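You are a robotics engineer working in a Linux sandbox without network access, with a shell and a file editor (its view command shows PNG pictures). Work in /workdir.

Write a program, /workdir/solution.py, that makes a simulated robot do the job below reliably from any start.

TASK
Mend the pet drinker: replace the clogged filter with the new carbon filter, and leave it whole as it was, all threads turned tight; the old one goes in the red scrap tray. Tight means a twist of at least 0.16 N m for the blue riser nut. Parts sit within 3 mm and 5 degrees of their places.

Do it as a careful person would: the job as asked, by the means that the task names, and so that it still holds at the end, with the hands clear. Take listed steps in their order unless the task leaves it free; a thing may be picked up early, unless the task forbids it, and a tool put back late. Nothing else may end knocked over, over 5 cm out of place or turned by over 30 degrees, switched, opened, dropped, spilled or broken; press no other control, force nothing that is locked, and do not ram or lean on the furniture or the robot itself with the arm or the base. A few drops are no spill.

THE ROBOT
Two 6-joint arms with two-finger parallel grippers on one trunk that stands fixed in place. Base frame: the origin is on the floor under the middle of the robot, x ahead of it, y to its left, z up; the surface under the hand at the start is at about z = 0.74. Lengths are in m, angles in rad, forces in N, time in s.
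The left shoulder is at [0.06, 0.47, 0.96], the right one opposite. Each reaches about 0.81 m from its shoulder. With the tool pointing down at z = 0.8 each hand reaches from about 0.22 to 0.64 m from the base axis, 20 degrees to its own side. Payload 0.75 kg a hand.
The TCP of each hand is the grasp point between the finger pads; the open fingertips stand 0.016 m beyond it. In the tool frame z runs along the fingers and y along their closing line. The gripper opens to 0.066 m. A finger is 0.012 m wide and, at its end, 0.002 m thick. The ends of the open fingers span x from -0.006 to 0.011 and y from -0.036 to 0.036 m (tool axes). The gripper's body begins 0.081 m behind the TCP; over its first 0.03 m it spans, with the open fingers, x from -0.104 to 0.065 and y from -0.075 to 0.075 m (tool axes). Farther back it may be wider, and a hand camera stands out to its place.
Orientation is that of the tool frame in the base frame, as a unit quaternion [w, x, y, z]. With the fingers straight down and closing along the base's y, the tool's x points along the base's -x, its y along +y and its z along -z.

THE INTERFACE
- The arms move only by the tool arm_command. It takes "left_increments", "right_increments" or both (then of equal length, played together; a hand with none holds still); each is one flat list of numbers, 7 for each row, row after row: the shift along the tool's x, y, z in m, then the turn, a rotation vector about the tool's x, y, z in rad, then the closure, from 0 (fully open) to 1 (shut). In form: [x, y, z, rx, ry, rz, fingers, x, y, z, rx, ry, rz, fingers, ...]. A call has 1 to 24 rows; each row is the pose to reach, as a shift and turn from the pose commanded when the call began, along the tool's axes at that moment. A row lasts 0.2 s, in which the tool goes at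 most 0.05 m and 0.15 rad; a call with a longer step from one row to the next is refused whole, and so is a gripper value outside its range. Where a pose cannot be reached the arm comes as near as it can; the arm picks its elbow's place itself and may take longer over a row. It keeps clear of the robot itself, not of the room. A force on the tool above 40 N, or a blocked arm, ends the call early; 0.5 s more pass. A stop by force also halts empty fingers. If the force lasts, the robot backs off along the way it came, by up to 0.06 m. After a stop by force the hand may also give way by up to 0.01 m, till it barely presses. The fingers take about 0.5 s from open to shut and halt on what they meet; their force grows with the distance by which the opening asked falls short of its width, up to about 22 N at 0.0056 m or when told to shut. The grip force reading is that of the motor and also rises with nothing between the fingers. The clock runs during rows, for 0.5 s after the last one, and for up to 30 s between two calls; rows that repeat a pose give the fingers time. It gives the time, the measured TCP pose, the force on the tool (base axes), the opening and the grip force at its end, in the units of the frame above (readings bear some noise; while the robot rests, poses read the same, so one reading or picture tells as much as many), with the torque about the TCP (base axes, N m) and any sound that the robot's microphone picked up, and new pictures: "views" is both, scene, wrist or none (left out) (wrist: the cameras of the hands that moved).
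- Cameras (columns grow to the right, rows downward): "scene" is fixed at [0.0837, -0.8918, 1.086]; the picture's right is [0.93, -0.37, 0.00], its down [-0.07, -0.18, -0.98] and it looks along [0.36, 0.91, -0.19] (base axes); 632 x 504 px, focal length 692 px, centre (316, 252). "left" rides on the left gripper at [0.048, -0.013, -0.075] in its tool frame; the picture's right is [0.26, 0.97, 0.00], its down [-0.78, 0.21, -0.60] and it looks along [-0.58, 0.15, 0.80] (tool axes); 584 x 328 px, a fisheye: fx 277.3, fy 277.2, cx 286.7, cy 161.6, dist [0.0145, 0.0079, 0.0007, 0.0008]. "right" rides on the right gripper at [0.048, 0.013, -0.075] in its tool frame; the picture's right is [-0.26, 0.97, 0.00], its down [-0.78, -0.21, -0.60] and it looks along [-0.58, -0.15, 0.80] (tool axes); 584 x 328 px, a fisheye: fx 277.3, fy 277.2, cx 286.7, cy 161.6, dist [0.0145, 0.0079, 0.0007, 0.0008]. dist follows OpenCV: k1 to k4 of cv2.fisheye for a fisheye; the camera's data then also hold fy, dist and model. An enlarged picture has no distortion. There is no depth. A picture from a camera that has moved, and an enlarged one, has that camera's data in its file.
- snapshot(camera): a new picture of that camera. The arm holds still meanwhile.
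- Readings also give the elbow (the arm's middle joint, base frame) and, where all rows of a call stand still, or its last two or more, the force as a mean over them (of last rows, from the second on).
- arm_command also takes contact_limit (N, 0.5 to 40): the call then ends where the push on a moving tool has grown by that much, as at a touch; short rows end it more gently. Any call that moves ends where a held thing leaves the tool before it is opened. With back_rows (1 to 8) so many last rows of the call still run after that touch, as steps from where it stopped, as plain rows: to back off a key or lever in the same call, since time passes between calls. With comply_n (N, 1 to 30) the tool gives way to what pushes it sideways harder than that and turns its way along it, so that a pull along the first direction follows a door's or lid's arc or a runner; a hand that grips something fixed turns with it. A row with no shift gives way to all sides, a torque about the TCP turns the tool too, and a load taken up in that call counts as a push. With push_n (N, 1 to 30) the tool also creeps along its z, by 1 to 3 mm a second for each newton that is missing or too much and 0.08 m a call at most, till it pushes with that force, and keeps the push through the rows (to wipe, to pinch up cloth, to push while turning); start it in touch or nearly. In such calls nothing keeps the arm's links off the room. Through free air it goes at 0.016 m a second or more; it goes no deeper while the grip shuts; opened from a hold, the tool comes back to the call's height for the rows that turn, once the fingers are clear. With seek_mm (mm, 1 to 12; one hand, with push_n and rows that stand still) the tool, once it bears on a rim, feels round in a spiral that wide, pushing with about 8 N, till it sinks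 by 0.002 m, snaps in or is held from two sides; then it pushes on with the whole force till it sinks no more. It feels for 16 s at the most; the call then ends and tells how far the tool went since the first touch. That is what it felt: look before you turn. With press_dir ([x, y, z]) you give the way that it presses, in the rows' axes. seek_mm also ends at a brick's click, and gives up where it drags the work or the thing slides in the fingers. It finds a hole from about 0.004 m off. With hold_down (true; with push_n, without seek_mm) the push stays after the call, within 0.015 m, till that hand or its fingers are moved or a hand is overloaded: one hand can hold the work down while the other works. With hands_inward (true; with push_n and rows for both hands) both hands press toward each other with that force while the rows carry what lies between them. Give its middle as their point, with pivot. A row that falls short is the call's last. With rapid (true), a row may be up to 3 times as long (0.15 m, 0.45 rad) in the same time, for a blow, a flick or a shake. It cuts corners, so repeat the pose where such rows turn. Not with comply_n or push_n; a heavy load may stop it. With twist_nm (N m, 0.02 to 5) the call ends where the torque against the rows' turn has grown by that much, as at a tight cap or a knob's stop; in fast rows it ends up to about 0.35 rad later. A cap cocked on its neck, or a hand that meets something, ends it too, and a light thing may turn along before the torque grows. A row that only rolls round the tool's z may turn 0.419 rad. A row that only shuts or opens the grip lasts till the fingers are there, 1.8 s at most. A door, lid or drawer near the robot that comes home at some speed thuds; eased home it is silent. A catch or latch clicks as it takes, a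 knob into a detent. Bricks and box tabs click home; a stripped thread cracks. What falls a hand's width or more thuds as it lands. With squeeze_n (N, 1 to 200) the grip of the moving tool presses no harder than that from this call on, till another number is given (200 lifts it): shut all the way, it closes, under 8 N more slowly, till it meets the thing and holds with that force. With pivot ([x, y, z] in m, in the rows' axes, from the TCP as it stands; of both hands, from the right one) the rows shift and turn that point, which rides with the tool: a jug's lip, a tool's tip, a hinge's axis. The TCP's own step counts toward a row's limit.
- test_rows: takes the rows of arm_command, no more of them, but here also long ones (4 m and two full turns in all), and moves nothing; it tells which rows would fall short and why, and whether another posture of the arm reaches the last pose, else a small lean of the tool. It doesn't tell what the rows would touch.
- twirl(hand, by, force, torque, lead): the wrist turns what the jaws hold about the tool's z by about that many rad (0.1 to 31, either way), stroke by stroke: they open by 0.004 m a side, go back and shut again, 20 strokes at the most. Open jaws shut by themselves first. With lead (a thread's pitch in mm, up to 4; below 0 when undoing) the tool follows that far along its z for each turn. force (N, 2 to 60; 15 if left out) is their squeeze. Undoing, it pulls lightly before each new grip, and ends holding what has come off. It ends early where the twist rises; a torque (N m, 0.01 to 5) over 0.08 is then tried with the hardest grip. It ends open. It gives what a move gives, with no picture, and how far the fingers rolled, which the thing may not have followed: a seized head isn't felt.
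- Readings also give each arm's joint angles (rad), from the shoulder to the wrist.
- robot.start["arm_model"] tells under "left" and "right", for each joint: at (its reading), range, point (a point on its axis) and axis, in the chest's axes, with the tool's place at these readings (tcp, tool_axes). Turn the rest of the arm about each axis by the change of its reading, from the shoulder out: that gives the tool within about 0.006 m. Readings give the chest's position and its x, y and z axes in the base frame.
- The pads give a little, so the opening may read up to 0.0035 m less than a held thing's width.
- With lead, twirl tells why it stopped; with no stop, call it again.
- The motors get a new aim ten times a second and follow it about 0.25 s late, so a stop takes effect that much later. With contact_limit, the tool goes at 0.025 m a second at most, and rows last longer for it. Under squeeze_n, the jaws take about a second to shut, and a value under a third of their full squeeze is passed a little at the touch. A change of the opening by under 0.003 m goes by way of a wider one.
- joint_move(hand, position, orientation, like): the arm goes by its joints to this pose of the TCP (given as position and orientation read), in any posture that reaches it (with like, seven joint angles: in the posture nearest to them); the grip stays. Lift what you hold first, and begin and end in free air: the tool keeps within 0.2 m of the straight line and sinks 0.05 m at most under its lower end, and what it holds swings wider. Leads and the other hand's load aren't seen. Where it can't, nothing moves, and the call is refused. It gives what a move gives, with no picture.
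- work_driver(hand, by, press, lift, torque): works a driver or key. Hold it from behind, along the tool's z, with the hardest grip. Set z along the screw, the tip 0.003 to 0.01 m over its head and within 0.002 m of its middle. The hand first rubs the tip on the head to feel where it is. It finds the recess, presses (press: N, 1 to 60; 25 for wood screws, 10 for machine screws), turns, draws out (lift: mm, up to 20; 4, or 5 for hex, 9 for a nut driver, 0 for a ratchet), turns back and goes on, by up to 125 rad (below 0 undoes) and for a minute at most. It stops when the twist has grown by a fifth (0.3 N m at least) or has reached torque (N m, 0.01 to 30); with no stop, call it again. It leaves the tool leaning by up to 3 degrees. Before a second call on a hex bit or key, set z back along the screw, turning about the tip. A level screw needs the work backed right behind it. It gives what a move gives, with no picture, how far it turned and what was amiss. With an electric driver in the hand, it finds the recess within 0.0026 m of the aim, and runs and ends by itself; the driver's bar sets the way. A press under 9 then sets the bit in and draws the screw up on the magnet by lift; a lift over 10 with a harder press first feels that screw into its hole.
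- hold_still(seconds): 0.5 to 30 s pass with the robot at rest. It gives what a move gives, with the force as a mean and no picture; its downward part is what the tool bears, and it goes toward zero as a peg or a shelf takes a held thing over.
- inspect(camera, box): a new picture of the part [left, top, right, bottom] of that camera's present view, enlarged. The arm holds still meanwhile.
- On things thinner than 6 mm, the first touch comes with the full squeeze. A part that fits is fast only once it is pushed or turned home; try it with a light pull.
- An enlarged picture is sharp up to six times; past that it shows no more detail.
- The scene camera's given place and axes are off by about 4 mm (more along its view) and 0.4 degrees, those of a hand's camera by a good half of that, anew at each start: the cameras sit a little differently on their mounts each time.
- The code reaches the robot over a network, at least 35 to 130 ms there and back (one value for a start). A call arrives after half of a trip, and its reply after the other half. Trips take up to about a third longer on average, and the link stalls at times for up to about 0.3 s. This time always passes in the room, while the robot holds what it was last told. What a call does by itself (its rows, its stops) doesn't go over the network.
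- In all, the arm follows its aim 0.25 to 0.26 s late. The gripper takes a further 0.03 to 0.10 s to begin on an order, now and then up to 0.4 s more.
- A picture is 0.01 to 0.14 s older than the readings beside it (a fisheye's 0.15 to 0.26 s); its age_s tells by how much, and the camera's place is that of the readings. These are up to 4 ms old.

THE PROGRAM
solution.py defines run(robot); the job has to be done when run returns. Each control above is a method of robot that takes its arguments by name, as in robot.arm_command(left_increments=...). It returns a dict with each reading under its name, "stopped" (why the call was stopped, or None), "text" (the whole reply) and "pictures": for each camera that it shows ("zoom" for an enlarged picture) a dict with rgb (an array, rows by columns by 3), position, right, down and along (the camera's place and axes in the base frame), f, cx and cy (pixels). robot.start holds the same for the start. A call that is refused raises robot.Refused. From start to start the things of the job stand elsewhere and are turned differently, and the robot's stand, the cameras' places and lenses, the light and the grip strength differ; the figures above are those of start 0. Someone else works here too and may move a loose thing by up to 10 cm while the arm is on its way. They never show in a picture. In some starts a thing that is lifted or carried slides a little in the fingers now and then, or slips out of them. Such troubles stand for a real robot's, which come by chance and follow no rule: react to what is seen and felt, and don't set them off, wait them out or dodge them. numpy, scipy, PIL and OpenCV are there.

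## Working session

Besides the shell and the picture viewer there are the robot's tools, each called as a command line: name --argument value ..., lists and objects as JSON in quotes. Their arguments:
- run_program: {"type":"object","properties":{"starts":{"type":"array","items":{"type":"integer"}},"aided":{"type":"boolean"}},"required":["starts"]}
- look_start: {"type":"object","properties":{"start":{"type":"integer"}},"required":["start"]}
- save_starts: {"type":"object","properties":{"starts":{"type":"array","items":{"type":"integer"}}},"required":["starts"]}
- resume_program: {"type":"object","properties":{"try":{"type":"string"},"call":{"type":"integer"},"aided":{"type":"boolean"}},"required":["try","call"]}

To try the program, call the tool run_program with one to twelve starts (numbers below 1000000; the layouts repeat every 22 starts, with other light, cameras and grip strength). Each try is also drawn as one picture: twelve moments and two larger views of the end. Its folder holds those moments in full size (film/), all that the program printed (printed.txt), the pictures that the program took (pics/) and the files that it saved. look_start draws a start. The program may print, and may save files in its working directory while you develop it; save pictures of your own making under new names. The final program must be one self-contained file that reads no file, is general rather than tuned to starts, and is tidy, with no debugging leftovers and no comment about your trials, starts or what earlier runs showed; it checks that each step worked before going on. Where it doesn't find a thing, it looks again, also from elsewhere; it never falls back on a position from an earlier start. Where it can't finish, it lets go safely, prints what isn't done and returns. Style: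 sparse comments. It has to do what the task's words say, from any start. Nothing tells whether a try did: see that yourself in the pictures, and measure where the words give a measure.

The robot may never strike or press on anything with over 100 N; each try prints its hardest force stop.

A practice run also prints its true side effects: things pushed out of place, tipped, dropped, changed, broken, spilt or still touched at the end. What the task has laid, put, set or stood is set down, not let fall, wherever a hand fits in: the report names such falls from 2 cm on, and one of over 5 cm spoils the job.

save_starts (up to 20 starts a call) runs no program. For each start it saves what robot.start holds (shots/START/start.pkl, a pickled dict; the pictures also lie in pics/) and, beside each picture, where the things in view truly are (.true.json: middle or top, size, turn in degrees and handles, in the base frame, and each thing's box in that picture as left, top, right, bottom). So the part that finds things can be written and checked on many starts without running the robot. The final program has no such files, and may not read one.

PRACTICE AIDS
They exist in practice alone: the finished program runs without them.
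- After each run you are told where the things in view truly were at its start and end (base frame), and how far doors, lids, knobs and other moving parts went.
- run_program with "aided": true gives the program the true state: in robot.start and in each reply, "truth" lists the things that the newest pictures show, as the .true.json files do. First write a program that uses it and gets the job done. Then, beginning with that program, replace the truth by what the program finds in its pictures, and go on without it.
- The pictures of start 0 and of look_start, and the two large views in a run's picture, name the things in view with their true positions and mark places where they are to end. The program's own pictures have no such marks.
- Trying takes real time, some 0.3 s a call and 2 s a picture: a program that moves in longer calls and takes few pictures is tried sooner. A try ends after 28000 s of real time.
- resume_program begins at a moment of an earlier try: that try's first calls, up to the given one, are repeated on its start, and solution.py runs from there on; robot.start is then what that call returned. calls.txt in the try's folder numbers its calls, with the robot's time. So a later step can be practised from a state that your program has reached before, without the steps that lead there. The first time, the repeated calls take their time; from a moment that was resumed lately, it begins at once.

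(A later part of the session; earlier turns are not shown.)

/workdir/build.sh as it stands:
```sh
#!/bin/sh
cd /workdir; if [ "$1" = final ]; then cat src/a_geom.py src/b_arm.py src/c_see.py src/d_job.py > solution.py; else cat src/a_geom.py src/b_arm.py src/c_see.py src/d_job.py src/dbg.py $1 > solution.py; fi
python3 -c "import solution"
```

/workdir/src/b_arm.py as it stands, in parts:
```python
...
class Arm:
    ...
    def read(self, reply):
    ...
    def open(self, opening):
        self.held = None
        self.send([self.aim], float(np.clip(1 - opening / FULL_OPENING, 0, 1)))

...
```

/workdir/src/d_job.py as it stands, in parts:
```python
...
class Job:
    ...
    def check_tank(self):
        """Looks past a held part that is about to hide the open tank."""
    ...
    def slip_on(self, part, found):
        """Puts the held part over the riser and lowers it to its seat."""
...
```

```bash
cd /workdir && cat src/d_job.py
```

```text
# The drinker's board, and the places on it that are tried first, from the drinker's axis.
BOARD_SPAN = np.array([(-0.195, -0.4), (0.135, 0.4)])
HANDOVER = (-0.14, -0.08)
PLACES = {CAP: (-0.11, 0.33), LEAF: (-0.04, 0.345), NUT: (0.04, 0.345), DISH: (0.04, 0.21), SIEVE: (-0.128, 0.195)}
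LEANS = np.radians([0, 10, 17, 24, 31])
HOVER = RISER_TOP + 0.04
TRAY_FLOOR = BOARD + 4 * MM
DISH_FLOOR = DISH.seat + 3 * MM
LEAD = 2 * MM / (2 * np.pi)
THREAD = 12 * MM
WRIST = 2.85
TIGHT = 0.26


class Job:
    def __init__(self, robot):
        self.robot = robot
        self.left, self.right = Arm(robot, 'left'), Arm(robot, 'right')
        self.stack, self.loose, self.yaws = [OLD, SIEVE, DISH, NUT, LEAF, CAP], {}, {}
        self.tank = self.middle = self.dish_yaw = self.busy = None
        self.tank_turn, self.doubted = 0.0, False
        self.to_do = [(self.remove, part) for part in self.stack[::-1]] + [(self.scrap, OLD)]
        self.to_do += [(self.fit, part) for part in (NEW, SIEVE, DISH, NUT, LEAF, CAP)] + [(self.scrap, OLD)]

    # Room to move

    def obstacles(self, but=None):
        """Everything on the board, as upright tubes: middle, inner radius, outer radius and top."""
        places = [(part, place) for part, place in self.loose.items() if part is not but]
        things = []
        if self.tank is not None:
            places += [(part, at(self.tank, part.seat)) for part in self.stack + [TANK]]
            things += [(self.tank, 0, 7 * MM, RISER_TOP)]
        for part, place in places:
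            things += [(place, part.hollow, part.radius, place[2] + part.height)]
            if part.hollow:
                things += [(place, 0, part.radius, place[2] + 3 * MM), (place, 0, part.hub / 2, place[2] + part.height * (part.hub > 0))]
        return things

    def lowest(self, points, p, gap, but=None):
        """The least height of the TCP over p at which these points, given from it, touch nothing."""
        z = BOARD - points[:, 2].min()
        for middle, inner, outer, top in self.obstacles(but):
            distance = np.linalg.norm(points[:, :2] + p[:2] - middle[:2], axis=1)
            over = (distance > inner - gap) & (distance < outer + gap)
            if over.any():
                z = max(z, top - points[over, 2].min())
        return z

    def rest(self, arm):
        side = np.sign(arm.shoulder[1])
        self.travel(arm, np.array([0.3, side * 0.42, 0.97]), posture())

    def travel(self, arm, p, R):
        """Goes to the pose over everything in the way, and no higher than that takes."""
        other, self.busy = self.busy, None
        if other not in (None, arm):
            self.rest(other)
        self.busy = arm
        spin = UP * (yaw_of(R) - arm.yaw)
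        tip = rotvec(rot(-spin) @ R @ arm.R.T)
        count = int(max(flat(arm.p, p) / 0.028, np.linalg.norm(spin + tip) / 0.11)) + 2
        poses = [(arm.p + (p - arm.p) * k, rot(spin * k) @ rot(tip * k) @ arm.R) for k in np.linspace(0, 1, count)]
        heights = []
        for p1, R1 in poses:
            points = hand_points(arm.opening if arm.held else FULL_OPENING) @ R1.T
            if arm.held:
                points = np.r_[points, R1 @ arm.foot + np.concatenate([circle(arm.held.radius * k, 0, 24) for k in (0, 0.3, 0.65, 1)])]
            heights.append(max(self.lowest(points, p1, 0.02, arm.held) + 0.012, BOARD + 0.025 - points[:, 2].min()))
        heights = maximum_filter1d(heights, 3)
        heights[0], heights[-1] = max(heights[0], arm.p[2]), max(heights[-1], p[2])
        heights = np.minimum(np.maximum.accumulate(heights), np.maximum.accumulate(heights[::-1])[::-1])
        heights = np.maximum(heights, [p1[2] for p1, _ in poses])
        poses = [(at(p1, z), R1) for (p1, R1), z in zip(poses, heights)]
        arm.move(poses[0], *poses, poses[-1], (p, R), step=0.035, closure=None if arm.held else 0)

    def grip_pose(self, part, place, R):
        lean = np.hypot(*R[:2, 2])
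        return place + UP * (part.tips + (4 + 4 * lean) * MM) - R @ [8 * MM * lean, 0, TIP - 4 * MM]

    def hold(self, arm, part, place, lean=0.0, slack=0.0):
        """An orientation in which the hand can work on the part at that place, or None."""
        outward = np.arctan2(*(place - arm.shoulder)[1::-1])
        farther = rot(UP * outward)[:, 0] * slack
        for yaw in np.radians([0, 20, -20, 40, -40, 65, -65, 90, -90, 115, -115]) + (outward if lean else 0):
            R = posture(yaw, lean)
            p, points = self.grip_pose(part, place, R), hand_points(part.hub + 0.022) @ R.T
            if (abs(yaw) < 2.2 and self.lowest(points[points[:, 2] > 0], p, 0.008 + slack / 2, part) < p[2] - 0.004
                    and self.lowest(points, p, 0.001 + slack / 2, part) < p[2] + 0.004
                    and p[0] + points[:, 0].max() + slack < self.middle[0] + BOARD_SPAN[1, 0] + 0.06):
                return R if np.hypot(*p[:2]) > 0.22 + slack and all(arm.reaches(p + farther + UP * up, R) for up in (0, 0.05)) else None
        return None

    def leans(self, arm, part, *places, slack=0.005):
        """The leans with which the hand can work at all these places, least first."""
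        return (lean for lean in LEANS if all(self.hold(arm, part, place, lean, slack) is not None for place in places))

    def serves(self, arm, part, place, slack=0.005):
        """The lean with which that hand can take the part from there to where it belongs, or None."""
        if arm is self.left:
            return None if self.hold(arm, part, place, 0, slack) is None else 0.0
        tray = self.loose.pop(TRAY)
        lean = next(self.leans(arm, part, place, at(tray, TRAY_FLOOR), slack=slack), None)
        self.loose[TRAY] = tray
        return lean

    def free_spot(self, part, arm, lean=0.0, taker=None):
        """A place where this hand can put the part down and from which the taker can carry on."""
        low, high = self.middle + BOARD_SPAN + np.array([[1], [-1]]) * (0.6 * part.radius + 0.015)
        spots = np.mgrid[low[0]:high[0]:0.005, low[1]:high[1]:0.005].reshape(2, -1).T
        for middle, _, radius, _ in self.obstacles(part):
            spots = spots[np.linalg.norm(spots - middle[:2], axis=1) > radius + part.radius + 0.014]
        for hand in arm, taker or arm:
            spots = spots[np.linalg.norm(spots - hand.shoulder[:2], axis=1) < (0.575 if hand is self.left else 0.635)]
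        wish = self.middle + (PLACES.get(part, HANDOVER) if taker is not self.right else HANDOVER)
        spots = spots[np.argsort(np.linalg.norm(spots - wish, axis=1))]
        while len(spots):
            spot = at(spots[0], BOARD)
            if self.hold(arm, part, spot, lean, 0.01) is not None and (not taker or self.serves(taker, part, spot, 0.012) is not None):
                return spot
            spots = spots[np.linalg.norm(spots - spots[0], axis=1) > 0.012]
        return None

    # Looking

    def sight(self, view, part, near, spread=0.015, rise=0.012):
        if part in self.stack and part is not CAP:
            view.hide(at(self.tank, 0) + np.r_[circle(7 * MM, part.seat + part.height), circle(7 * MM, RISER_TOP)])
        found = see(view, part, near, spread, rise)
        return found if found and found.p[0] < self.middle[0] + BOARD_SPAN[1, 0] + 0.03 else None

    def search(self, part, hint, levels=(BOARD,)):
        """Looks over the board from place to place, beginning at the hint."""
        places = self.middle + np.array([(x, y) for x in (-0.15, -0.02, 0.1) for y in np.arange(-0.36, 0.4, 0.18)])
        for place in [hint[:2], *places[np.argsort(np.linalg.norm(places - hint[:2], axis=1))]]:
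            arm = min(self.left, self.right, key=lambda a: flat(place, a.shoulder))
            out = place - [0.04, 0] - arm.shoulder[:2]
            p = arm.shoulder[:2] + out * min(1, 0.52 / np.linalg.norm(out))
            self.travel(arm, at(p * max(1, 0.25 / np.linalg.norm(p)), 0.95), posture())
            view = arm.look(toward=at(place, BOARD))
            for z in levels:
                near, spread = (place, 0.2) if z == BOARD else (self.tank, TANK.radius)
                found = self.sight(view, part, at(near, z), spread, 0.03)
                if found:
                    return at(found.p, z)
        raise Trouble(f'the {part.name} is nowhere to be seen')

    def note_tank(self, found):
        self.tank = found.p[:2]
        if DISH in self.stack:
            if self.dish_yaw is not None:
                self.tank_turn += wrap(found.yaw - self.dish_yaw, 2 * np.pi / DISH.fold)
            self.dish_yaw = found.yaw

    def tank_sign(self):
        """The part that shows where the tank is."""
        return DISH if DISH in self.stack else TANK

    def over_tank(self):
        """Takes the empty left hand over the riser and measures its place from there."""
        arm, part = self.left, self.tank_sign()
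        for _ in range(5):
            if flat(arm.p, self.tank) > 4 * MM or abs(arm.p[2] - HOVER) > 0.008 or abs(arm.yaw) > 0.1 or arm.closure:
                self.travel(arm, at(self.tank, HOVER), posture())
            view = arm.look()
            found = self.sight(view, part, at(self.tank, part.seat), 0.12, 0.015)
            if not found:
                self.tank = self.search(TANK, self.tank)[:2]
                continue
            self.note_tank(found)
            if flat(arm.p, self.tank) < 6 * MM:
                return view
        raise Trouble('the drinker cannot be made out')

    def over(self, arm, part, lean=0.0):
        """Takes the empty hand over a loose part and measures its place from there."""
        for _ in range(5):
            place = self.loose[part]
            R = self.hold(arm, part, place, lean)
            if R is None:
                raise Setback(f'the {part.name} has to be reached in another way')
            self.travel(arm, self.grip_pose(part, place, R) + UP * 0.04, R)
            arm.find_mount()
            view = arm.look()
            found = self.sight(view, part, place, 0.04, 0.02) or self.sight(view, part, place, 0.12, 0.02)
            if not found:
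                self.locate(part)
                if part in self.stack:
                    raise Setback(f'the {part.name} is on the riser')
                continue
            if arm is self.right and part.edge is whiteness and place[2] == BOARD and found.tilt < 9:
                self.loose[part] = arm.level(found, BOARD)
                if found.tilt < 1.5 and flat(found.p, place) < 0.012:
                    return self.loose[part], R
                continue
            self.loose[part] = at(found.p, place[2])
            if flat(found.p, place) < 0.012:
                height = np.clip(found.p[2], place[2] - 0.012, place[2] + (0.02 if part.fold else 1.5 * MM))
                return at(found.p, height), rot(np.cross(UP, found.axis) * (part.fold > 0 and found.tilt > 3)) @ R
        raise Setback(f'the {part.name} does not keep its place')

    def over_tray(self, R, height):
        """Takes the right hand over the tray and measures its place from there."""
        arm = self.right
        for _ in range(3):
            tray = self.loose[TRAY]
            self.travel(arm, self.grip_pose(OLD, at(tray, TRAY_FLOOR), R) + UP * height, R)
            view = arm.look()
            found = self.sight(view, TRAY, tray, 0.04, 0.025)
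            self.loose[TRAY] = at(found.p, BOARD) if found else self.search(TRAY, tray)
            if found and flat(found.p, tray) < 0.015:
                return view
        raise Setback('the tray does not keep its place')

    def locate(self, part):
        """Finds a part that is not where it was thought to be."""
        hint = self.loose.pop(part, self.tank)
        if flat(hint, self.tank) < 0.05:
            found = self.sight(self.over_tank(), part, at(self.tank, part.seat + 0.005), 0.006, 0.013)
            if found:
                self.stack += [] if part in self.stack else [part]
                return
        self.stack = [other for other in self.stack if other is not part]
        self.loose[part] = self.search(part, hint, [BOARD, DISH_FLOOR if DISH in self.stack else part.seat + 0.02])

    def in_hand(self, arm, view=None):
        """Measures how the held part sits in the fingers."""
        found = see(view or arm.look(), arm.held, arm.load, 0.01, 0.012)
        if found:
            arm.foot = arm.R.T @ (found.p - arm.p)
        return found

    def survey(self):
        arm = self.left
        found = see(arm.view_of(self.robot.start['pictures']['left']), DISH, at(arm.p, DISH.seat), 0.45, 0.035)
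        self.rest(self.right)
        for y in (0.1, 0.25, 0.0, 0.4):
            if not found:
                self.travel(arm, np.array([0.3, y, 1.03]), posture())
                found = see(arm.look(), DISH, at(arm.p, DISH.seat), 0.45, 0.035)
        if not found:
            raise Trouble('the drinker is nowhere to be seen')
        self.tank = self.middle = arm.level(found, DISH.seat)[:2]
        self.travel(arm, at(self.tank, HOVER + 0.012), posture())
        arm.find_mount()
        for _ in range(3):
            found = self.sight(arm.look(), DISH, at(self.tank, DISH.seat), 0.12, 0.03)
            if found:
                self.tank = self.middle = arm.level(found, DISH.seat)[:2]
                if found.tilt < 1 and flat(arm.p, self.tank) < 0.01:
                    break
            self.travel(arm, at(self.tank, HOVER), posture())
        for part, side in (NEW, (-0.1, -0.18)), (TRAY, (0.0, -0.3)):
            self.loose[part] = self.search(part, self.middle + side)
        for lean in islice(self.leans(self.right, NEW, self.loose[NEW], slack=0.02), 1):
            with suppress(Setback):
                self.over(self.right, NEW, lean)

    # Handling

    def grip(self, arm, part, place, R):
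        p = self.grip_pose(part, place, R)
        arm.move((at(p, arm.p[2]), R), (p + UP * 0.008, R), closure=1 - (part.hub + 0.02) / FULL_OPENING, step=0.015)
        arm.move((p + UP * MM, R), step=0.004)
        arm.settle(p, R)
        arm.grasp(part)
        arm.foot = arm.R.T @ (place - arm.p)

    def take(self, arm, part, lean=0.0):
        place, R = self.over(arm, part, lean)
        self.grip(arm, part, place, R)
        arm.move((arm.p + UP * 0.02, arm.R), step=0.007)
        return self.in_hand(arm)

    def let_go(self, arm, z):
        arm.open(arm.opening + 0.014)
        arm.move((at(arm.p, z), arm.R), step=0.015)
        arm.open(FULL_OPENING)

    def set_down(self, arm, spot, R):
        part = arm.held
        self.travel(arm, spot + UP * 0.04 - R @ arm.foot, R)
        found = self.in_hand(arm)
        if found and part.fold and 3 < found.tilt < 20:
            R = rot(np.cross(found.axis, UP)) @ arm.R
        arm.move((spot + UP * 0.009 - R @ arm.foot, R), step=0.012)
        arm.settle(spot + UP * 0.009 - R @ arm.foot, R, across=2 * MM, height=4 * MM)
        arm.lower(spot - UP * 3 * MM, beyond=0)
        self.loose[part] = at(arm.load, spot[2])
        self.let_go(arm, arm.p[2] + 0.04)
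        found = self.sight(arm.look(), part, self.loose[part])
        if not found:
            raise Setback(f'the {part.name} is not where it was put')
        self.loose[part] = at(found.p, spot[2])

    def park(self, arm, lean=0.0, spot=None):
        """Puts the held part down on a free place of the board."""
        part = arm.held
        for taker in self.right if part is OLD else self.left, arm if arm is self.left else None, None:
            spot = self.free_spot(part, arm, lean, taker) if spot is None else spot
        R = None if spot is None else self.hold(arm, part, spot, lean)
        if R is None:
            raise Trouble(f'there is no room for the {part.name}')
        self.set_down(arm, spot, R)

    def pass_on(self, part, taker):
        """Moves a part to where the taker can use it."""
        for arm in sorted((self.left, self.right), key=lambda a: a is not self.left):
            for lean in self.leans(arm, part, self.loose[part], slack=0.003):
                spot = self.free_spot(part, arm, lean, taker)
                if spot is not None:
                    self.take(arm, part, lean)
                    return self.park(arm, lean, spot)
        raise Trouble(f'the {part.name} cannot be reached or passed on')

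    # The nut

    def regrip_nut(self, wrist, z):
        """Rolls the open hand to that wrist angle and grips the nut about its axis. Returns the nut's height."""
        arm = self.left
        arm.open(0.052)
        arm.roll(wrist - arm.q[5])
        view = arm.look()
        dish = self.sight(view, DISH, at(self.tank, DISH.seat))
        if not dish:
            raise Setback('the drinker is not where it was')
        self.note_tank(dish)
        nut = self.sight(view, NUT, at(self.tank, z), 0.006)
        if nut and abs(nut.p[2] - z) > 2.5 * MM:
            z = float(np.clip(nut.p[2], NUT.seat, NUT.seat + THREAD))
        arm.settle(self.grip_pose(NUT, at(self.tank, z), DOWN), posture(arm.yaw), across=1.2 * MM, height=2.5 * MM)
        arm.grasp(NUT)
        arm.held = None
        return z

    def unscrew(self, z):
        arm = self.left
        arm.held, straight = None, arm.q[5]
        arm.roll(0.6, step=0.08)
        z += 0.6 * LEAD
        for _ in range(12):
            last = z + (straight + WRIST) * LEAD > NUT.seat + THREAD + 0.5 * MM and arm.q[5] < straight
            turn = (straight if last else WRIST) - arm.q[5]
            arm.roll(turn, rise=0.8 * turn * LEAD)
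            if arm.stopped:
                raise Setback('the nut does not turn')
            z += turn * LEAD
            if last:
                low = arm.p[2]
                arm.move((arm.p + UP * 0.006, arm.R), step=0.002, touching=True)
                if arm.push > -7 and arm.p[2] > low + 2 * MM:
                    arm.held = NUT
                    return
                arm.move((at(arm.p, low), arm.R), step=0.003, touching=True)
                z -= 2 * MM
            z += self.regrip_nut(-WRIST, min(z, NUT.seat + THREAD)) - min(z, NUT.seat + THREAD)
        raise Setback('the nut does not come off')

    def tighten(self):
        arm = self.left
        nut = self.sight(self.over_tank(), NUT, at(self.tank, NUT.seat + THREAD / 2), 0.006)
        if not nut:
            self.locate(NUT)
            raise Setback('the nut is not on the riser')
        z = float(np.clip(nut.p[2] + MM, NUT.seat, NUT.seat + THREAD))
        arm.move((self.grip_pose(NUT, at(self.tank, z), DOWN) + UP * 2 * MM, DOWN), closure=0.2, step=0.012)
        free = [0.08]
        for _ in range(12):
            z = self.regrip_nut(WRIST, z)
            arm.move((arm.p - UP * 2 * MM, arm.R), touching=True)
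            while arm.q[5] > 0.1 - WRIST:
                slow = z < NUT.seat + 4 * MM
                before, turn = arm.q[5], max(-WRIST - arm.q[5], -1.45 if slow else -6)
                arm.roll(turn, rise=turn * LEAD, step=0.066 if slow else 0.3, twist_nm=0.11)
                z = max(z + (arm.q[5] - before) * LEAD, NUT.seat)
                if not arm.stopped and arm.twist < np.median(free) + 0.08:
                    free.append(arm.twist)
                elif self.cinch(np.median(free) + TIGHT, z):
                    self.let_go(arm, HOVER)
                    return arm.roll(-arm.yaw)
        raise Setback('the nut does not go tight')

    def cinch(self, twist, z):
        """Turns on in small steps until the wrist reads that twist. Tells whether it did."""
        arm = self.left
        if arm.q[5] < 0.8 - WRIST:
            self.regrip_nut(0, z)
        arm.move((arm.p - UP * 2 * MM, arm.R), touching=True)
        turn, readings = self.tank_turn, []
        for step in range(14):
            arm.roll(-0.055)
            readings.append(arm.twist)
            if arm.twist > twist + 0.03 or (step and min(readings[-2:]) > twist - 0.02):
                return True
            if step >= 4 and max(readings) < twist - TIGHT + 0.07:
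                return False
            if step % 3 == 2:
                dish = self.sight(arm.look(), DISH, at(self.tank, DISH.seat))
                if dish:
                    self.note_tank(dish)
                if abs(self.tank_turn - turn) > 0.2:
                    break
        return np.median(readings[-3:]) > twist - 0.07

    # The steps of the job

    def remove(self, part):
        arm = self.left
        if part not in self.stack:
            if flat(self.loose[part], self.tank) < TANK.radius + part.radius:
                self.pass_on(part, self.left)
            return
        found = self.sight(self.over_tank(), part, at(self.tank, part.seat + 0.005), 0.006, 0.013)
        if not found:
            self.locate(part)
            raise Setback(f'the {part.name} is not seen on the riser')
        self.yaws.setdefault(NEW if part is OLD else part, found.yaw - self.tank_turn)
        z = part.seat if found.p[2] < part.seat + 3 * MM else found.p[2]
        self.grip(arm, part, at(self.tank, z), DOWN)
        if part is NUT:
            self.unscrew(z)
        self.stack.remove(part)
        self.dish_yaw = self.dish_yaw if DISH in self.stack else None
        arm.move((arm.p + UP * 0.008, arm.R), step=0.003)
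        arm.move((at(self.tank, arm.p[2] + max(RISER_TOP + 0.012 - arm.load[2], 0.012)), arm.R), step=0.01)
        self.park(arm)

    def scrap(self, part):
        arm = self.right
        for _ in range(3):
            tray = self.loose.pop(TRAY)
            lean = next(self.leans(arm, part, at(tray, TRAY_FLOOR)), None)
            R = self.hold(arm, part, at(tray, TRAY_FLOOR), lean or 0)
            self.loose[TRAY] = tray
            if R is None:
                raise Trouble('the tray is out of reach')
            if flat(self.loose[part], tray) < 0.03:
                found = self.sight(self.over_tray(R, 0.07), part, at(self.loose[TRAY], TRAY_FLOOR), 0.02, 0.02)
                if found and found.tilt < 6 and found.p[2] < TRAY_FLOOR + 0.012:
                    return
            if self.serves(arm, part, self.loose[part]) is None:
                self.pass_on(part, arm)
            self.over(arm, part, self.serves(arm, part, self.loose[part], 0) or 0)
            self.over_tray(R, 0.07)
            lean = self.serves(arm, part, self.loose[part])
            if lean is not None:
                self.take(arm, part, lean)
                self.lay_in_tray(lean)
        raise Setback('the clogged filter does not lie flat in the tray')

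    def lay_in_tray(self, lean):
        arm, tray = self.right, self.loose.pop(TRAY)
        R = self.hold(arm, OLD, at(tray, TRAY_FLOOR), lean)
        self.loose[TRAY] = tray
        if R is None:
            raise Setback('the tray has to be reached in another way')
        self.travel(arm, at(tray, TRAY_FLOOR + 0.045) - R @ arm.foot, R)
        view = arm.hide_load(arm.look())
        found = self.sight(view, TRAY, tray, 0.04, 0.025) or self.sight(view, TRAY, tray, 0.12, 0.025)
        if found and flat(found.p, tray) > 0.012:
            self.loose[TRAY] = at(found.p, BOARD)
            raise Setback('the tray is not where it was')
        self.set_down(arm, at(tray, TRAY_FLOOR), R)

    def check_tank(self):
        """Looks past a held part that is about to hide the open tank."""
        arm = self.left
        self.travel(arm, at(self.tank + [0, arm.held.radius + 0.085], HOVER), posture())
        view = arm.hide_load(arm.look(toward=at(self.tank, BOARD + TANK.height)))
        if not self.sight(view, TANK, at(self.tank, BOARD), 0.02, 0.02) and not self.doubted:
            self.doubted = True
            raise Setback('the drinker is not where it was')

    def slip_on(self, part, found):
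        """Puts the held part over the riser and lowers it to its seat."""
        arm, on_dish = self.left, DISH in self.stack
        yaw = wrap(self.yaws[part] + self.tank_turn - found.yaw + arm.yaw, 2 * np.pi / part.fold) if found and part.fold else 0
        if not on_dish:
            self.check_tank()
        R, top = posture(yaw), RISER_TOP - part.mouth
        self.travel(arm, at(self.tank, top + 0.012) - R @ arm.foot, R)
        for shift in np.array([(0, 0), (0, 0), (2.5, 0), (-2.5, 0), (0, 2.5), (0, -2.5)]) * MM:
            view = arm.look()
            found = self.in_hand(arm, view)
            if found and part.fold and found.tilt > 2.5:
                if found.tilt > 12:
                    raise Setback(f'the {part.name} sits askew in the fingers')
                R = rot(np.cross(found.axis, UP)) @ arm.R
            if on_dish:
                dish = self.sight(arm.hide_load(view), DISH, at(self.tank, DISH.seat))
                if not dish:
                    raise Setback('the drinker is not where it was')
                self.note_tank(dish)
            arm.settle(at(self.tank + shift, top + 0.008) - R @ arm.foot, R, across=1.2 * MM, height=5 * MM)
            arm.lower(at(self.tank + shift, top - 0.007), beyond=MM)
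            if arm.load[2] < top - (3.5 if part is CAP else 5) * MM:
                break
            arm.move((at(arm.p, arm.p[2] + top + 0.01 - arm.load[2]), R), step=0.005)
        else:
            raise Setback(f'the {part.name} does not go on the riser')
        seat = part.seat + (THREAD if part is NUT else 0)
        if part is CAP:
            self.press_cap()
        else:
            arm.move((arm.p + UP * (seat + 0.006 - arm.load[2]), arm.R), step=0.008, touching=True, contact_limit=12)
            if arm.load[2] < seat + 0.012:
                arm.lower(at(arm.load, seat - 0.003), firm=5, beyond=0)
        if arm.load[2] > seat + 0.005:
            raise Setback(f'the {part.name} sticks on the riser')
        self.loose.pop(part, None)
        self.stack.append(part)
        self.let_go(arm, HOVER)

    def press_cap(self):
        arm = self.left
        for depth in np.array([3, 5, 7, 9, 11, 13]) * MM:
            arm.move((arm.p - UP * depth, arm.R), step=0.003, touching=True)
            if arm.push > (10 if 'snap' in arm.told else 24):
                break

    def fit(self, part):
        arm = self.left
        arm.told = ''
        if part not in self.stack:
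            if self.serves(arm, part, self.loose[part]) is None:
                self.pass_on(part, arm)
            if self.busy is not arm or flat(arm.p, self.tank) > 0.01:
                self.over_tank()
            self.slip_on(part, self.take(arm, part))
        if part is NUT:
            self.tighten()
        found = self.sight(self.over_tank(), part, at(self.tank, part.seat + 0.003), 0.006)
        if not found or found.tilt > 4 or found.p[2] > part.seat + 3 * MM or (part is CAP and 'snap' not in arm.told and not self.doubted):
            self.doubted = True
            self.remove(part)
            raise Setback(f'the {part.name} was not seated')

    def free_hand(self):
        """Puts down or lets go of what the working hand holds, and lifts it clear."""
        arm = self.busy
        if arm.held:
            on_riser = flat(arm.p, self.tank) < 0.02
            arm.move((arm.p + UP * (max(RISER_TOP + 0.012 - arm.load[2], 0) if on_riser else 0.02), arm.R), step=0.01)
            self.park(arm, LEANS[np.argmin(np.abs(LEANS - np.arccos(-arm.R[2, 2])))] * (not on_riser))
        else:
            arm.open(min(FULL_OPENING, max(arm.opening + 0.014, 0.03)))
            arm.move((at(arm.p, max(arm.p[2], min(arm.p[2] + 0.06, HOVER))), arm.R), step=0.015)
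            if abs(arm.q[5]) > 2:
                arm.roll(-arm.q[5])

    def persist(self, step, part):
        self.doubted, failed, lost = False, False, None
        for _ in range(8):
            try:
                if failed:
                    self.free_hand()
                if lost is not None:
                    self.loose[part] = lost
                    self.locate(part)
                    lost = None
                return step(part)
            except Setback as setback:
                failed = True
                lost = self.busy.load if isinstance(setback, Slip) else lost
                print(f'{setback}: trying again')
        raise Trouble(f'the {part.name} gave trouble too often')

    def run(self):
        self.survey()
        while self.to_do:
            if self.to_do[0][0] == self.scrap and NEW not in self.stack and self.serves(self.right, OLD, self.loose[OLD]) is None:
                self.to_do[:2] = self.to_do[1::-1]
            self.persist(*self.to_do[0])
            self.to_do.pop(0)
        self.rest(self.busy)

    def give_up(self, reason):
        for action in (self.free_hand, lambda: self.rest(self.busy)) if self.busy else ():
            with suppress(Trouble, self.robot.Refused):
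                action()
        steps = dict.fromkeys(f'{step.__name__} the {part.name}' for step, part in self.to_do)
        print(f'Not finished, as {reason}. Not done: {", ".join(steps) or "moving the hands clear"}.')


def run(robot):
    job = Job(robot)
    try:
        job.run()
        print('The drinker is mended.')
    except (Trouble, robot.Refused) as reason:
        job.give_up(reason)
```

```bash
cd /workdir && cat src/dbg.py; cat my/mock.py; ls runs | tail -30
```

```text
import pickle, time, traceback, functools
np.set_printoptions(precision=1, suppress=True, linewidth=200)
LOG, TRUTH, OUT, NOW = [], {}, [], dict(n=0, t=0, tag='')
NAMES = {'cap': 'orange spout cap', 'leaf': 'green leaf spout', 'nut': 'blue riser nut', 'dish': 'white drinking dish', 'sieve': 'steel hair sieve', 'clogged filter': 'clogged filter', 'new filter': 'carbon filter', 'tank': 'pet drinker tank', 'tray': 'red scrap tray'}
def say(*a):
    OUT.append('%3d %4.0f ' % (NOW['n'], NOW['t']) + ' '.join(str(x) for x in a))
    open('trace.txt', 'a').write(OUT[-1] + '\n')
class Spy:
    def __init__(self, robot):
        self._r = robot; self.start = robot.start; self.Refused = robot.Refused
        self.note(robot.start)
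    def note(self, r):
        for t in r.get('truth', []) or []: TRUTH[t['name']] = t
        NOW['t'] = r.get('time', NOW['t'])
    def __getattr__(self, name):
        f = getattr(self._r, name)
        def call(**kw):
            r = f(**kw); NOW['n'] += 1; self.note(r)
            extra = [l for l in r['text'].split('\n') if not l.startswith(('time:', 'left_', 'right_', 'chest', 'left joints allow', 'right joints allow')) and 'times; it has an f' not in l and l.strip() and not l.startswith(('stops so far', 'stopped in'))]
            if extra or r.get('stopped'): say('   !!', r.get('stopped'), ' / '.join(extra))
            if name == 'arm_command':
                s = 'left' if 'left_increments' in kw else 'right'
                say('      .', s[0], len(kw[s + '_increments']) // 7, np.array(r[s + '_position']) * 1e3, 'j7 %.2f op %.1f' % (r[s + '_joint angles'][6], r[s + '_opening'] * 1e3), 'F', r[s + '_ft_force'], 'Tz', r[s + '_ft_torque'][2])
            return r
        return call
_see = see
def see(view, part, near, spread=0.015, rise=0.012):
    t = time.process_time(); f = _see(view, part, near, spread, rise); T = TRUTH.get(NAMES[part.name])
    if NOW.get('rgb') is not view.rgb:
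        NOW['rgb'] = view.rgb
        LOG.append(dict(n=NOW['n'], tag=NOW['tag'], view=dict({k: v for k, v in view.__dict__.items() if k not in ('grey', 'smooth', 'clear')}, rgb=cv2.imencode('.webp', view.rgb, [cv2.IMWRITE_WEBP_QUALITY, 97])[1]), asks=[]))
    LOG[-1]['asks'].append(dict(part=part.name, near=np.array(near), spread=spread, rise=rise, clear=np.packbits(view.clear), found=f and dict(f.__dict__), truth=T))
    say('    see', part.name, np.array(near) * 1e3, f and ((f.p - near) * 1e3, np.degrees(f.axis[:2]), 'yaw %.1f sup %.2f' % (np.degrees(f.yaw), f.support)), T and (T.get('centre'), T.get('yaw'), T.get('tilt')), '%.1fs' % (time.process_time() - t))
    return f
def _wrap(cls, name, depth):
    f = getattr(cls, name)
    def g(self, *a, **k):
        say(' ' * depth + name, *[x.name if isinstance(x, Part) else x.side if isinstance(x, Arm) else np.round(x, 3).tolist() if isinstance(x, (float, np.ndarray)) and np.ndim(x) < 2 else '' for x in a])
        if depth == 0: NOW['tag'] = name + ' ' + (a[0].name if a else '')
        try: return f(self, *a, **k)
        except Trouble as e:
            say(' ' * depth + 'TROUBLE in', name, e); raise
    g.__name__ = name; setattr(cls, name, g)
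for _n in 'survey remove scrap fit free_hand'.split(): _wrap(Job, _n, 0)
for _n in 'search locate over over_tank let_go over_tray pass_on park check_tank press_cap lay_in_tray grip set_down slip_on unscrew tighten cinch regrip_nut'.split(): _wrap(Job, _n, 2)
_persist = Job.persist
def persist(self, step, part):
    state = {k: v for k, v in self.__dict__.items() if k not in ('robot', 'left', 'right', 'busy', 'stack', 'loose', 'yaws', 'to_do')}
    pickle.dump(dict(job=state, to_do=[(f.__name__, p.name) for f, p in self.to_do], busy=self.busy.side, stack=[p.name for p in self.stack], loose={p.name: v for p, v in self.loose.items()}, yaws={p.name: v for p, v in self.yaws.items()},
        arms={a.side: {k: v for k, v in a.__dict__.items() if k not in ('robot', 'lens')} for a in (self.left, self.right)}),
        open('state_%d_%s_%s.pkl' % (NOW['n'], getattr(step, '__name__', ''), part.name.split()[0]), 'wb'))
    return _persist(self, step, part)
Job.persist = persist
_run = run
def run(robot):
    try: _run(Spy(robot))
    except Trouble as e: print('TROUBLE', e)
    except Exception: say(traceback.format_exc()); print(traceback.format_exc()[-700:])
    finally:
        pickle.dump(LOG, open('log.pkl', 'wb'))
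import pickle,json,sys,time,traceback
for f in ('a_geom','b_arm','c_see','d_job'): exec(compile(open('/workdir/src/%s.py'%f).read(),f,'exec'))
np.set_printoptions(precision=3,suppress=True,linewidth=200)
NAMES = {CAP: 'orange spout cap', LEAF: 'green leaf spout', NUT: 'blue riser nut', DISH: 'white drinking dish', SIEVE: 'steel hair sieve', OLD: 'clogged filter', NEW: 'carbon filter', TANK: 'pet drinker tank', TRAY: 'red scrap tray'}
class Mock:
    class Refused(Exception): pass
    def __init__(s,n):
        s.start=pickle.load(open('/workdir/shots/%d/start.pkl'%n,'rb')); s.start['text']=''
        T={}
        for c in('scene','left','right'):
            for t in json.load(open('/workdir/shots/%d/pics/000_%s.true.json'%(n,c)))['things']: T[t['name']]=t
        tank=np.array(T['pet drinker tank']['centre'][:2]); s.pos={}
        for p in (CAP,LEAF,NUT,DISH,SIEVE,OLD): s.pos[p]=at(tank,p.seat)
        s.pos[TANK]=at(tank,BOARD); s.pos[NEW]=at(T['carbon filter']['centre'],BOARD); s.pos[TRAY]=at(T['red scrap tray']['centre'],BOARD)
        s.k={a:Arm(s,a) for a in('left','right')}; s.aim={a:s.k[a].q.copy() for a in s.k}; s.q={a:s.k[a].q.copy() for a in s.k}
        s.op={a:.066 for a in s.k}; s.held={a:None for a in s.k}; s.t=0; s.n=0; s.pics=0; s.notes=[]; s.log=[]; s.tag=''
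        s.turns=0.
    def reply(s,stopped=None):
        r=dict(stopped=stopped,text=s.text,time=s.t); s.n+=1; s.text=''
        for a,k in s.k.items():
            p,R,_=k.forward(s.q[a]); q=np.zeros(7); q[JOINTS]=s.q[a]
            r.update({a+'_joint angles':q,a+'_position':p,a+'_orientation':np.roll(Rotation.from_matrix(R).as_quat(),1),a+'_opening':s.op[a],a+'_ft_force':[0,0,s.f.get(a,0)],a+'_ft_torque':[0,0,s.tz]})
        return r
    f={}; tz=0; text=''
    def note(s,x):
        if x not in s.notes: s.notes.append(x)
    def arm_command(s,**kw):
        a='left' if 'left_increments' in kw else 'right'; k=s.k[a]; rows=np.reshape(kw[a+'_increments'],(-1,7))
        assert 1<=len(rows)<=24
        p0,R0,_=k.forward(s.aim[a]); lp,lR=p0,R0; stopped=None; s.f={}; s.tz=0
        for r in rows:
            p,R=p0+R0@r[:3],R0@rot(r[3:6]); rv=rotvec(lR.T@R)
            assert np.linalg.norm(p-lp)<=.0501,('step',np.linalg.norm(p-lp))
            assert np.linalg.norm(rv)<=.1501 or (np.hypot(*rv[:2])<1e-6 and abs(rv[2])<.419),('turn',rv)
            assert 0<=r[6]<=1
            lp,lR=p,R; s.aim[a]=k.joints_for(p,R,s.aim[a]); j7=s.q[a][5]
            s.q[a]=np.clip(s.q[a],s.aim[a]-PLAY,s.aim[a]+PLAY); s.t+=.2
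            p1,R1,_=k.forward(s.q[a])
            if np.linalg.norm(k.forward(s.aim[a])[0]-p)>.003: s.note('short %s %s'%(a,s.tag))
            want=(1-r[6])*.066; h=s.held[a]
            if h and want>h[0].hub+.002:
                part=h[0]; P=s.pos[part]
                if flat(P,s.pos[TANK])<.006: s.pos[part]=at(s.pos[TANK],part.seat if part is not NUT else NUT.seat+np.clip(s.turns*LEAD,0,THREAD))
                else:
                    if P[2]-BOARD>.008: s.note('drop %s %.3f'%(part.name,P[2]-BOARD))
                    s.pos[part]=at(P,TRAY_FLOOR if flat(P,s.pos[TRAY])<.03 else BOARD)
                s.held[a]=h=None
            if not h and want<.01:
                c=[(abs(P[2]+part.tips-(p1+R1[:,2]*TIP)[2]),i,part) for i,(part,P) in enumerate(s.pos.items()) if part.hub and flat(P,p1)<.008]
                if c and min(c)[0]<.006: part=min(c)[2]; s.held[a]=h=(part,R1.T@(s.pos[part]-p1))
            s.op[a]=h[0].hub if h else want
            if h:
                s.pos[h[0]]=p1+R1@h[1]
                floor=(h[0].seat+(s.turns*LEAD if h[0] is NUT else 0)) if flat(p1,s.pos[TANK])<.02 else TRAY_FLOOR if flat(p1,s.pos[TRAY])<.03 else BOARD
                s.f={a:max(0,floor-s.pos[h[0]][2])*3000}
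                if h[0] is CAP and s.f[a]>8: s.text='heard: snap'
                if h[0] is NUT and flat(p1,s.pos[TANK])<.01:
                    s.turns=min(s.turns+s.q[a][5]-j7,THREAD/LEAD)
                    if s.turns<0:
                        s.turns=0; s.tz=.5
                        if 'twist_nm' in kw: stopped='twist'; break
            pts=hand_points(s.op[a])@R1.T+p1
            for part,P in s.pos.items():
                if h and part is h[0]: continue
                top=P[2]+(part.height if part is TANK or part is TRAY else part.tips-.002)
                d=np.linalg.norm(pts[:,:2]-P[:2],axis=1)
                hit=(d<part.radius)&(pts[:,2]<top)&(d>(.068 if part is TRAY else .02))
                if hit.any() and flat(p1,P)>.02: s.note('hand hits %s in %s'%(part.name,s.tag))
                if h and flat(P,s.pos[h[0]])>.012 and flat(P,s.pos[h[0]])<part.radius+h[0].radius and s.pos[h[0]][2]<P[2]+part.height: s.note('%s hits %s in %s'%(h[0].name,part.name,s.tag))
            o='left' if a=='right' else 'right'; d=flat(p1,s.k[o].forward(s.q[o])[0])
            if d<.2: s.note('hands close in %s'%s.tag)
        s.t+=.7
        return s.reply(stopped)
    def inspect(s,camera,box):
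        s.pics+=1; s.t+=.3; s.n+=1; z=2.
        b=np.array(box); L=s.k[camera].lens; ang=lambda u,c: np.tan((u-c)/277.)
        f=584/(ang(b[2],L.c[0])-ang(b[0],L.c[0]))
        return dict(text='',pictures=dict(zoom=dict(rgb=np.zeros((380,584,3),np.uint8),right=[1,0,0],down=[0,1,0],along=[0,0,1],position=[0,0,0],f=f,cx=-ang(b[0],L.c[0])*f,cy=-ang(b[1],L.c[1])*f)))
def see(view,part,near,spread=.015,rise=.012):
    P=M.pos[part]; uv=view.project(P+circle(part.radius*.8,0,16))
    vis=(uv>0).all(1)&(uv<view.grey.shape[::-1]).all(1)
    if flat(P,near)<spread+.005 and abs(P[2]-near[2])<rise and vis.mean()>.5: return Sighting(np.r_[P,0,0,0],1)
    M.note('miss %s in %s'%(part.name,M.tag))
Arm.find_mount=lambda s:None
_p=Job.persist
def persist(s,step,part):
    M.tag=step.__name__+' '+part.name; _p(s,step,part); M.log.append('%s%s %d'%(part.name[:4],np.round((M.pos[part]-M.pos[TANK])[:2]*1e3).astype(int).tolist(),M.t))
Job.persist=persist
for n in ([int(x) for x in sys.argv[1:]] or range(22)):
    M=Mock(n); t=time.process_time(); print('==',n,'tank',M.pos[TANK][:2],'new',(M.pos[NEW]-M.pos[TANK])[:2])
    try: run(M)
    except Exception as e: print(M.tag); traceback.print_exc(limit=-3,file=sys.stdout)
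    print('  ',' '.join(M.log)); print('   calls',M.n,'pics',M.pics,'t %.0f cpu %.0f'%(M.t,time.process_time()-t),M.notes)
003_start1
004_start0
005_start0
006_start0
007_start0
007_start17
007_start5
007_start6
008_start0
009_start12
009_start3
010_start12
011_start12
011_start3
011_start6
012_start6
013_start0
013_start1
013_start16
013_start19
013_start3
013_start9
014_start0
014_start16
014_start19
014_start9
```

```bash
cd /workdir && (python3 my/mock.py 2 4 7 8 10 11 > my/m1.txt 2>&1 & python3 my/mock.py 13 14 15 18 20 21 > my/m2.txt 2>&1; wait); cat my/m1.txt my/m2.txt
```

```text
== 2 tank [0.43  0.102] new [-0.134 -0.111]
the drinker is not where it was: trying again
the drinker is not where it was: trying again
the drinker is not where it was: trying again
The drinker is mended.
   cap[-108, 332] 52 leaf[-41, 344] 76 nut[40, 345] 187 dish[42, 212] 210 siev[-128, 197] 234 clog[-147, 48] 257 clog[45, -310] 302 new [0, 0] 368 siev[0, 0] 424 dish[0, 0] 478 nut[0, 0] 628 leaf[0, 0] 652 cap[0, 0] 674 clog[45, -310] 682
   calls 394 pics 92 t 686 cpu 15 ['miss tank in fit new filter', 'miss tank in fit sieve', 'miss tank in fit dish']
== 4 tank [0.43  0.052] new [-0.176 -0.165]
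the drinker is not where it was: trying again
the drinker is not where it was: trying again
the drinker is not where it was: trying again
The drinker is mended.
   cap[-108, 332] 52 leaf[-41, 344] 76 nut[40, 345] 187 dish[42, 212] 210 siev[-128, 197] 234 clog[-147, 48] 257 clog[45, -310] 300 new [0, 0] 388 siev[0, 0] 444 dish[0, 0] 498 nut[0, 0] 648 leaf[0, 0] 671 cap[0, 0] 694 clog[45, -310] 702
   calls 411 pics 97 t 706 cpu 16 ['miss new filter in ', 'miss tank in fit new filter', 'miss tank in fit sieve', 'miss tank in fit dish']
== 7 tank [0.43  0.052] new [-0.113 -0.144]
the drinker is not where it was: trying again
the drinker is not where it was: trying again
the drinker is not where it was: trying again
The drinker is mended.
   cap[-108, 332] 51 leaf[-41, 344] 74 nut[40, 345] 184 dish[42, 212] 208 siev[-128, 197] 231 clog[-147, 48] 254 clog[45, -310] 298 new [0, 0] 385 siev[0, 0] 441 dish[0, 0] 495 nut[0, 0] 646 leaf[0, 0] 669 cap[0, 0] 692 clog[45, -310] 700
   calls 409 pics 96 t 704 cpu 18 ['miss tank in fit new filter', 'miss tank in fit sieve', 'miss tank in fit dish']
== 8 tank [0.48  0.152] new [-0.092 -0.161]
the drinker is not where it was: trying again
the drinker is not where it was: trying again
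the drinker is not where it was: trying again
The drinker is mended.
   cap[-108, 332] 51 leaf[-41, 344] 75 nut[40, 345] 186 dish[42, 212] 209 siev[-128, 197] 233 clog[-147, -47] 256 clog[45, -310] 298 new [0, 0] 365 siev[0, 0] 421 dish[0, 0] 475 nut[0, 0] 627 leaf[0, 0] 650 cap[0, 0] 673 clog[45, -310] 681
   calls 394 pics 92 t 686 cpu 17 ['miss tank in fit new filter', 'miss tank in fit sieve', 'miss tank in fit dish']
== 10 tank [0.48  0.102] new [-0.138 -0.222]
the drinker is not where it was: trying again
the drinker is not where it was: trying again
the drinker is not where it was: trying again
The drinker is mended.
   cap[-108, 332] 51 leaf[-41, 344] 75 nut[40, 345] 185 dish[42, 212] 208 siev[-128, 197] 232 clog[-142, -82] 255 clog[45, -310] 295 new [0, 0] 383 siev[0, 0] 439 dish[0, 0] 493 nut[0, 0] 643 leaf[0, 0] 666 cap[0, 0] 688 clog[45, -310] 697
   calls 408 pics 96 t 702 cpu 16 ['miss tank in fit new filter', 'miss tank in fit sieve', 'miss tank in fit dish']
== 11 tank [0.43  0.102] new [-0.16  -0.184]
the drinker is not where it was: trying again
the drinker is not where it was: trying again
the drinker is not where it was: trying again
The drinker is mended.
   cap[-108, 332] 52 leaf[-41, 344] 75 nut[40, 345] 186 dish[42, 212] 209 siev[-128, 197] 233 clog[-147, -57] 256 clog[45, -310] 297 new [0, 0] 383 siev[0, 0] 439 dish[0, 0] 493 nut[0, 0] 640 leaf[0, 0] 664 cap[0, 0] 686 clog[45, -310] 695
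   calls 406 pics 96 t 699 cpu 17 ['miss tank in fit new filter', 'miss tank in fit sieve', 'miss tank in fit dish']
== 13 tank [0.53  0.152] new [-0.146 -0.147]
the drinker is not where it was: trying again
the drinker is not where it was: trying again
the drinker is not where it was: trying again
The drinker is mended.
   cap[-108, 332] 52 leaf[-41, 344] 76 nut[40, 345] 186 dish[42, 212] 209 siev[-128, 197] 232 clog[-147, 48] 256 new [0, 0] 318 clog[45, -310] 377 siev[0, 0] 442 dish[0, 0] 496 nut[0, 0] 647 leaf[0, 0] 670 cap[0, 0] 693 clog[45, -310] 702
   calls 410 pics 97 t 707 cpu 15 ['miss tank in fit new filter', 'miss tank in fit sieve', 'miss tank in fit dish']
== 14 tank [0.48  0.202] new [-0.115 -0.247]
the drinker is not where it was: trying again
the drinker is not where it was: trying again
the drinker is not where it was: trying again
The drinker is mended.
   cap[-108, 332] 53 leaf[-41, 344] 76 nut[40, 345] 187 dish[42, 212] 211 siev[-128, 197] 234 clog[-142, -102] 257 clog[45, -310] 298 new [0, 0] 385 siev[0, 0] 441 dish[0, 0] 495 nut[0, 0] 646 leaf[0, 0] 670 cap[0, 0] 692 clog[45, -310] 701
   calls 409 pics 96 t 706 cpu 17 ['miss tank in fit new filter', 'miss tank in fit sieve', 'miss tank in fit dish']
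== 15 tank [0.43  0.052] new [-0.118 -0.119]
the drinker is not where it was: trying again
the drinker is not where it was: trying again
the drinker is not where it was: trying again
The drinker is mended.
   cap[-108, 332] 51 leaf[-41, 344] 75 nut[40, 345] 184 dish[42, 212] 208 siev[-128, 197] 231 clog[-147, 48] 255 clog[45, -310] 298 new [0, 0] 384 siev[0, 0] 440 dish[0, 0] 494 nut[0, 0] 645 leaf[0, 0] 668 cap[0, 0] 691 clog[45, -310] 699
   calls 408 pics 96 t 703 cpu 17 ['miss tank in fit new filter', 'miss tank in fit sieve', 'miss tank in fit dish']
== 18 tank [0.43  0.152] new [ 0.012 -0.149]
the drinker is not where it was: trying again
the drinker is not where it was: trying again
the drinker is not where it was: trying again
The drinker is mended.
   cap[-108, 332] 54 leaf[-41, 344] 77 nut[40, 345] 188 dish[42, 212] 212 siev[-128, 197] 235 clog[-142, -82] 258 clog[45, -310] 298 new [0, 0] 385 siev[0, 0] 441 dish[0, 0] 495 nut[0, 0] 648 leaf[0, 0] 671 cap[0, 0] 694 clog[45, -310] 702
   calls 410 pics 96 t 707 cpu 16 ['miss tank in fit new filter', 'miss tank in fit sieve', 'miss tank in fit dish']
== 20 tank [0.43  0.052] new [-0.13  -0.101]
the drinker is not where it was: trying again
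the drinker is not where it was: trying again
the drinker is not where it was: trying again
The drinker is mended.
   cap[-108, 332] 52 leaf[-41, 344] 75 nut[40, 345] 186 dish[42, 212] 210 siev[-128, 197] 233 clog[-147, 48] 257 clog[45, -310] 300 new [0, 0] 366 siev[0, 0] 422 dish[0, 0] 476 nut[0, 0] 626 leaf[0, 0] 649 cap[0, 0] 672 clog[45, -310] 680
   calls 393 pics 92 t 684 cpu 16 ['miss tank in fit new filter', 'miss tank in fit sieve', 'miss tank in fit dish']
== 21 tank [0.48  0.102] new [-0.155 -0.211]
the drinker is not where it was: trying again
the drinker is not where it was: trying again
the drinker is not where it was: trying again
The drinker is mended.
   cap[-108, 332] 51 leaf[-41, 343] 75 nut[40, 345] 184 dish[42, 212] 208 siev[-128, 197] 231 clog[-142, -82] 255 clog[45, -310] 294 new [0, 0] 381 siev[0, 0] 437 dish[0, 0] 491 nut[0, 0] 642 leaf[0, 0] 665 cap[0, 0] 688 clog[45, -310] 696
   calls 408 pics 96 t 701 cpu 16 ['miss tank in fit new filter', 'miss tank in fit sieve', 'miss tank in fit dish']
```

```bash
cd /workdir && python3 - <<'E'
import re
s=open('src/d_job.py').read()
a=s.index('    def check_tank(self):'); b=s.index('    def slip_on(')
s=s[:a]+s[b:]
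s=s.replace("""        if not on_dish:
            self.check_tank()
""","")
open('src/d_job.py','w').write(s)
d=open('src/dbg.py').read().replace('check_tank ','')
open('src/dbg.py','w').write(d)
E
./build.sh && python3 my/mock.py 9 && mkdir -p my/src_015 && cp src/*.py my/src_015/
```

```text
== 9 tank [0.53  0.202] new [-0.145 -0.242]
The drinker is mended.
   cap[-108, 332] 52 leaf[-41, 344] 75 nut[40, 345] 187 dish[42, 212] 210 siev[-128, 197] 233 clog[-142, -82] 257 clog[45, -310] 297 new [0, 0] 351 siev[0, 0] 374 dish[0, 0] 398 nut[0, 0] 547 leaf[0, 0] 571 cap[0, 0] 593 clog[45, -310] 602
   calls 343 pics 75 t 608 cpu 12 ['miss tray in scrap clogged filter']
```

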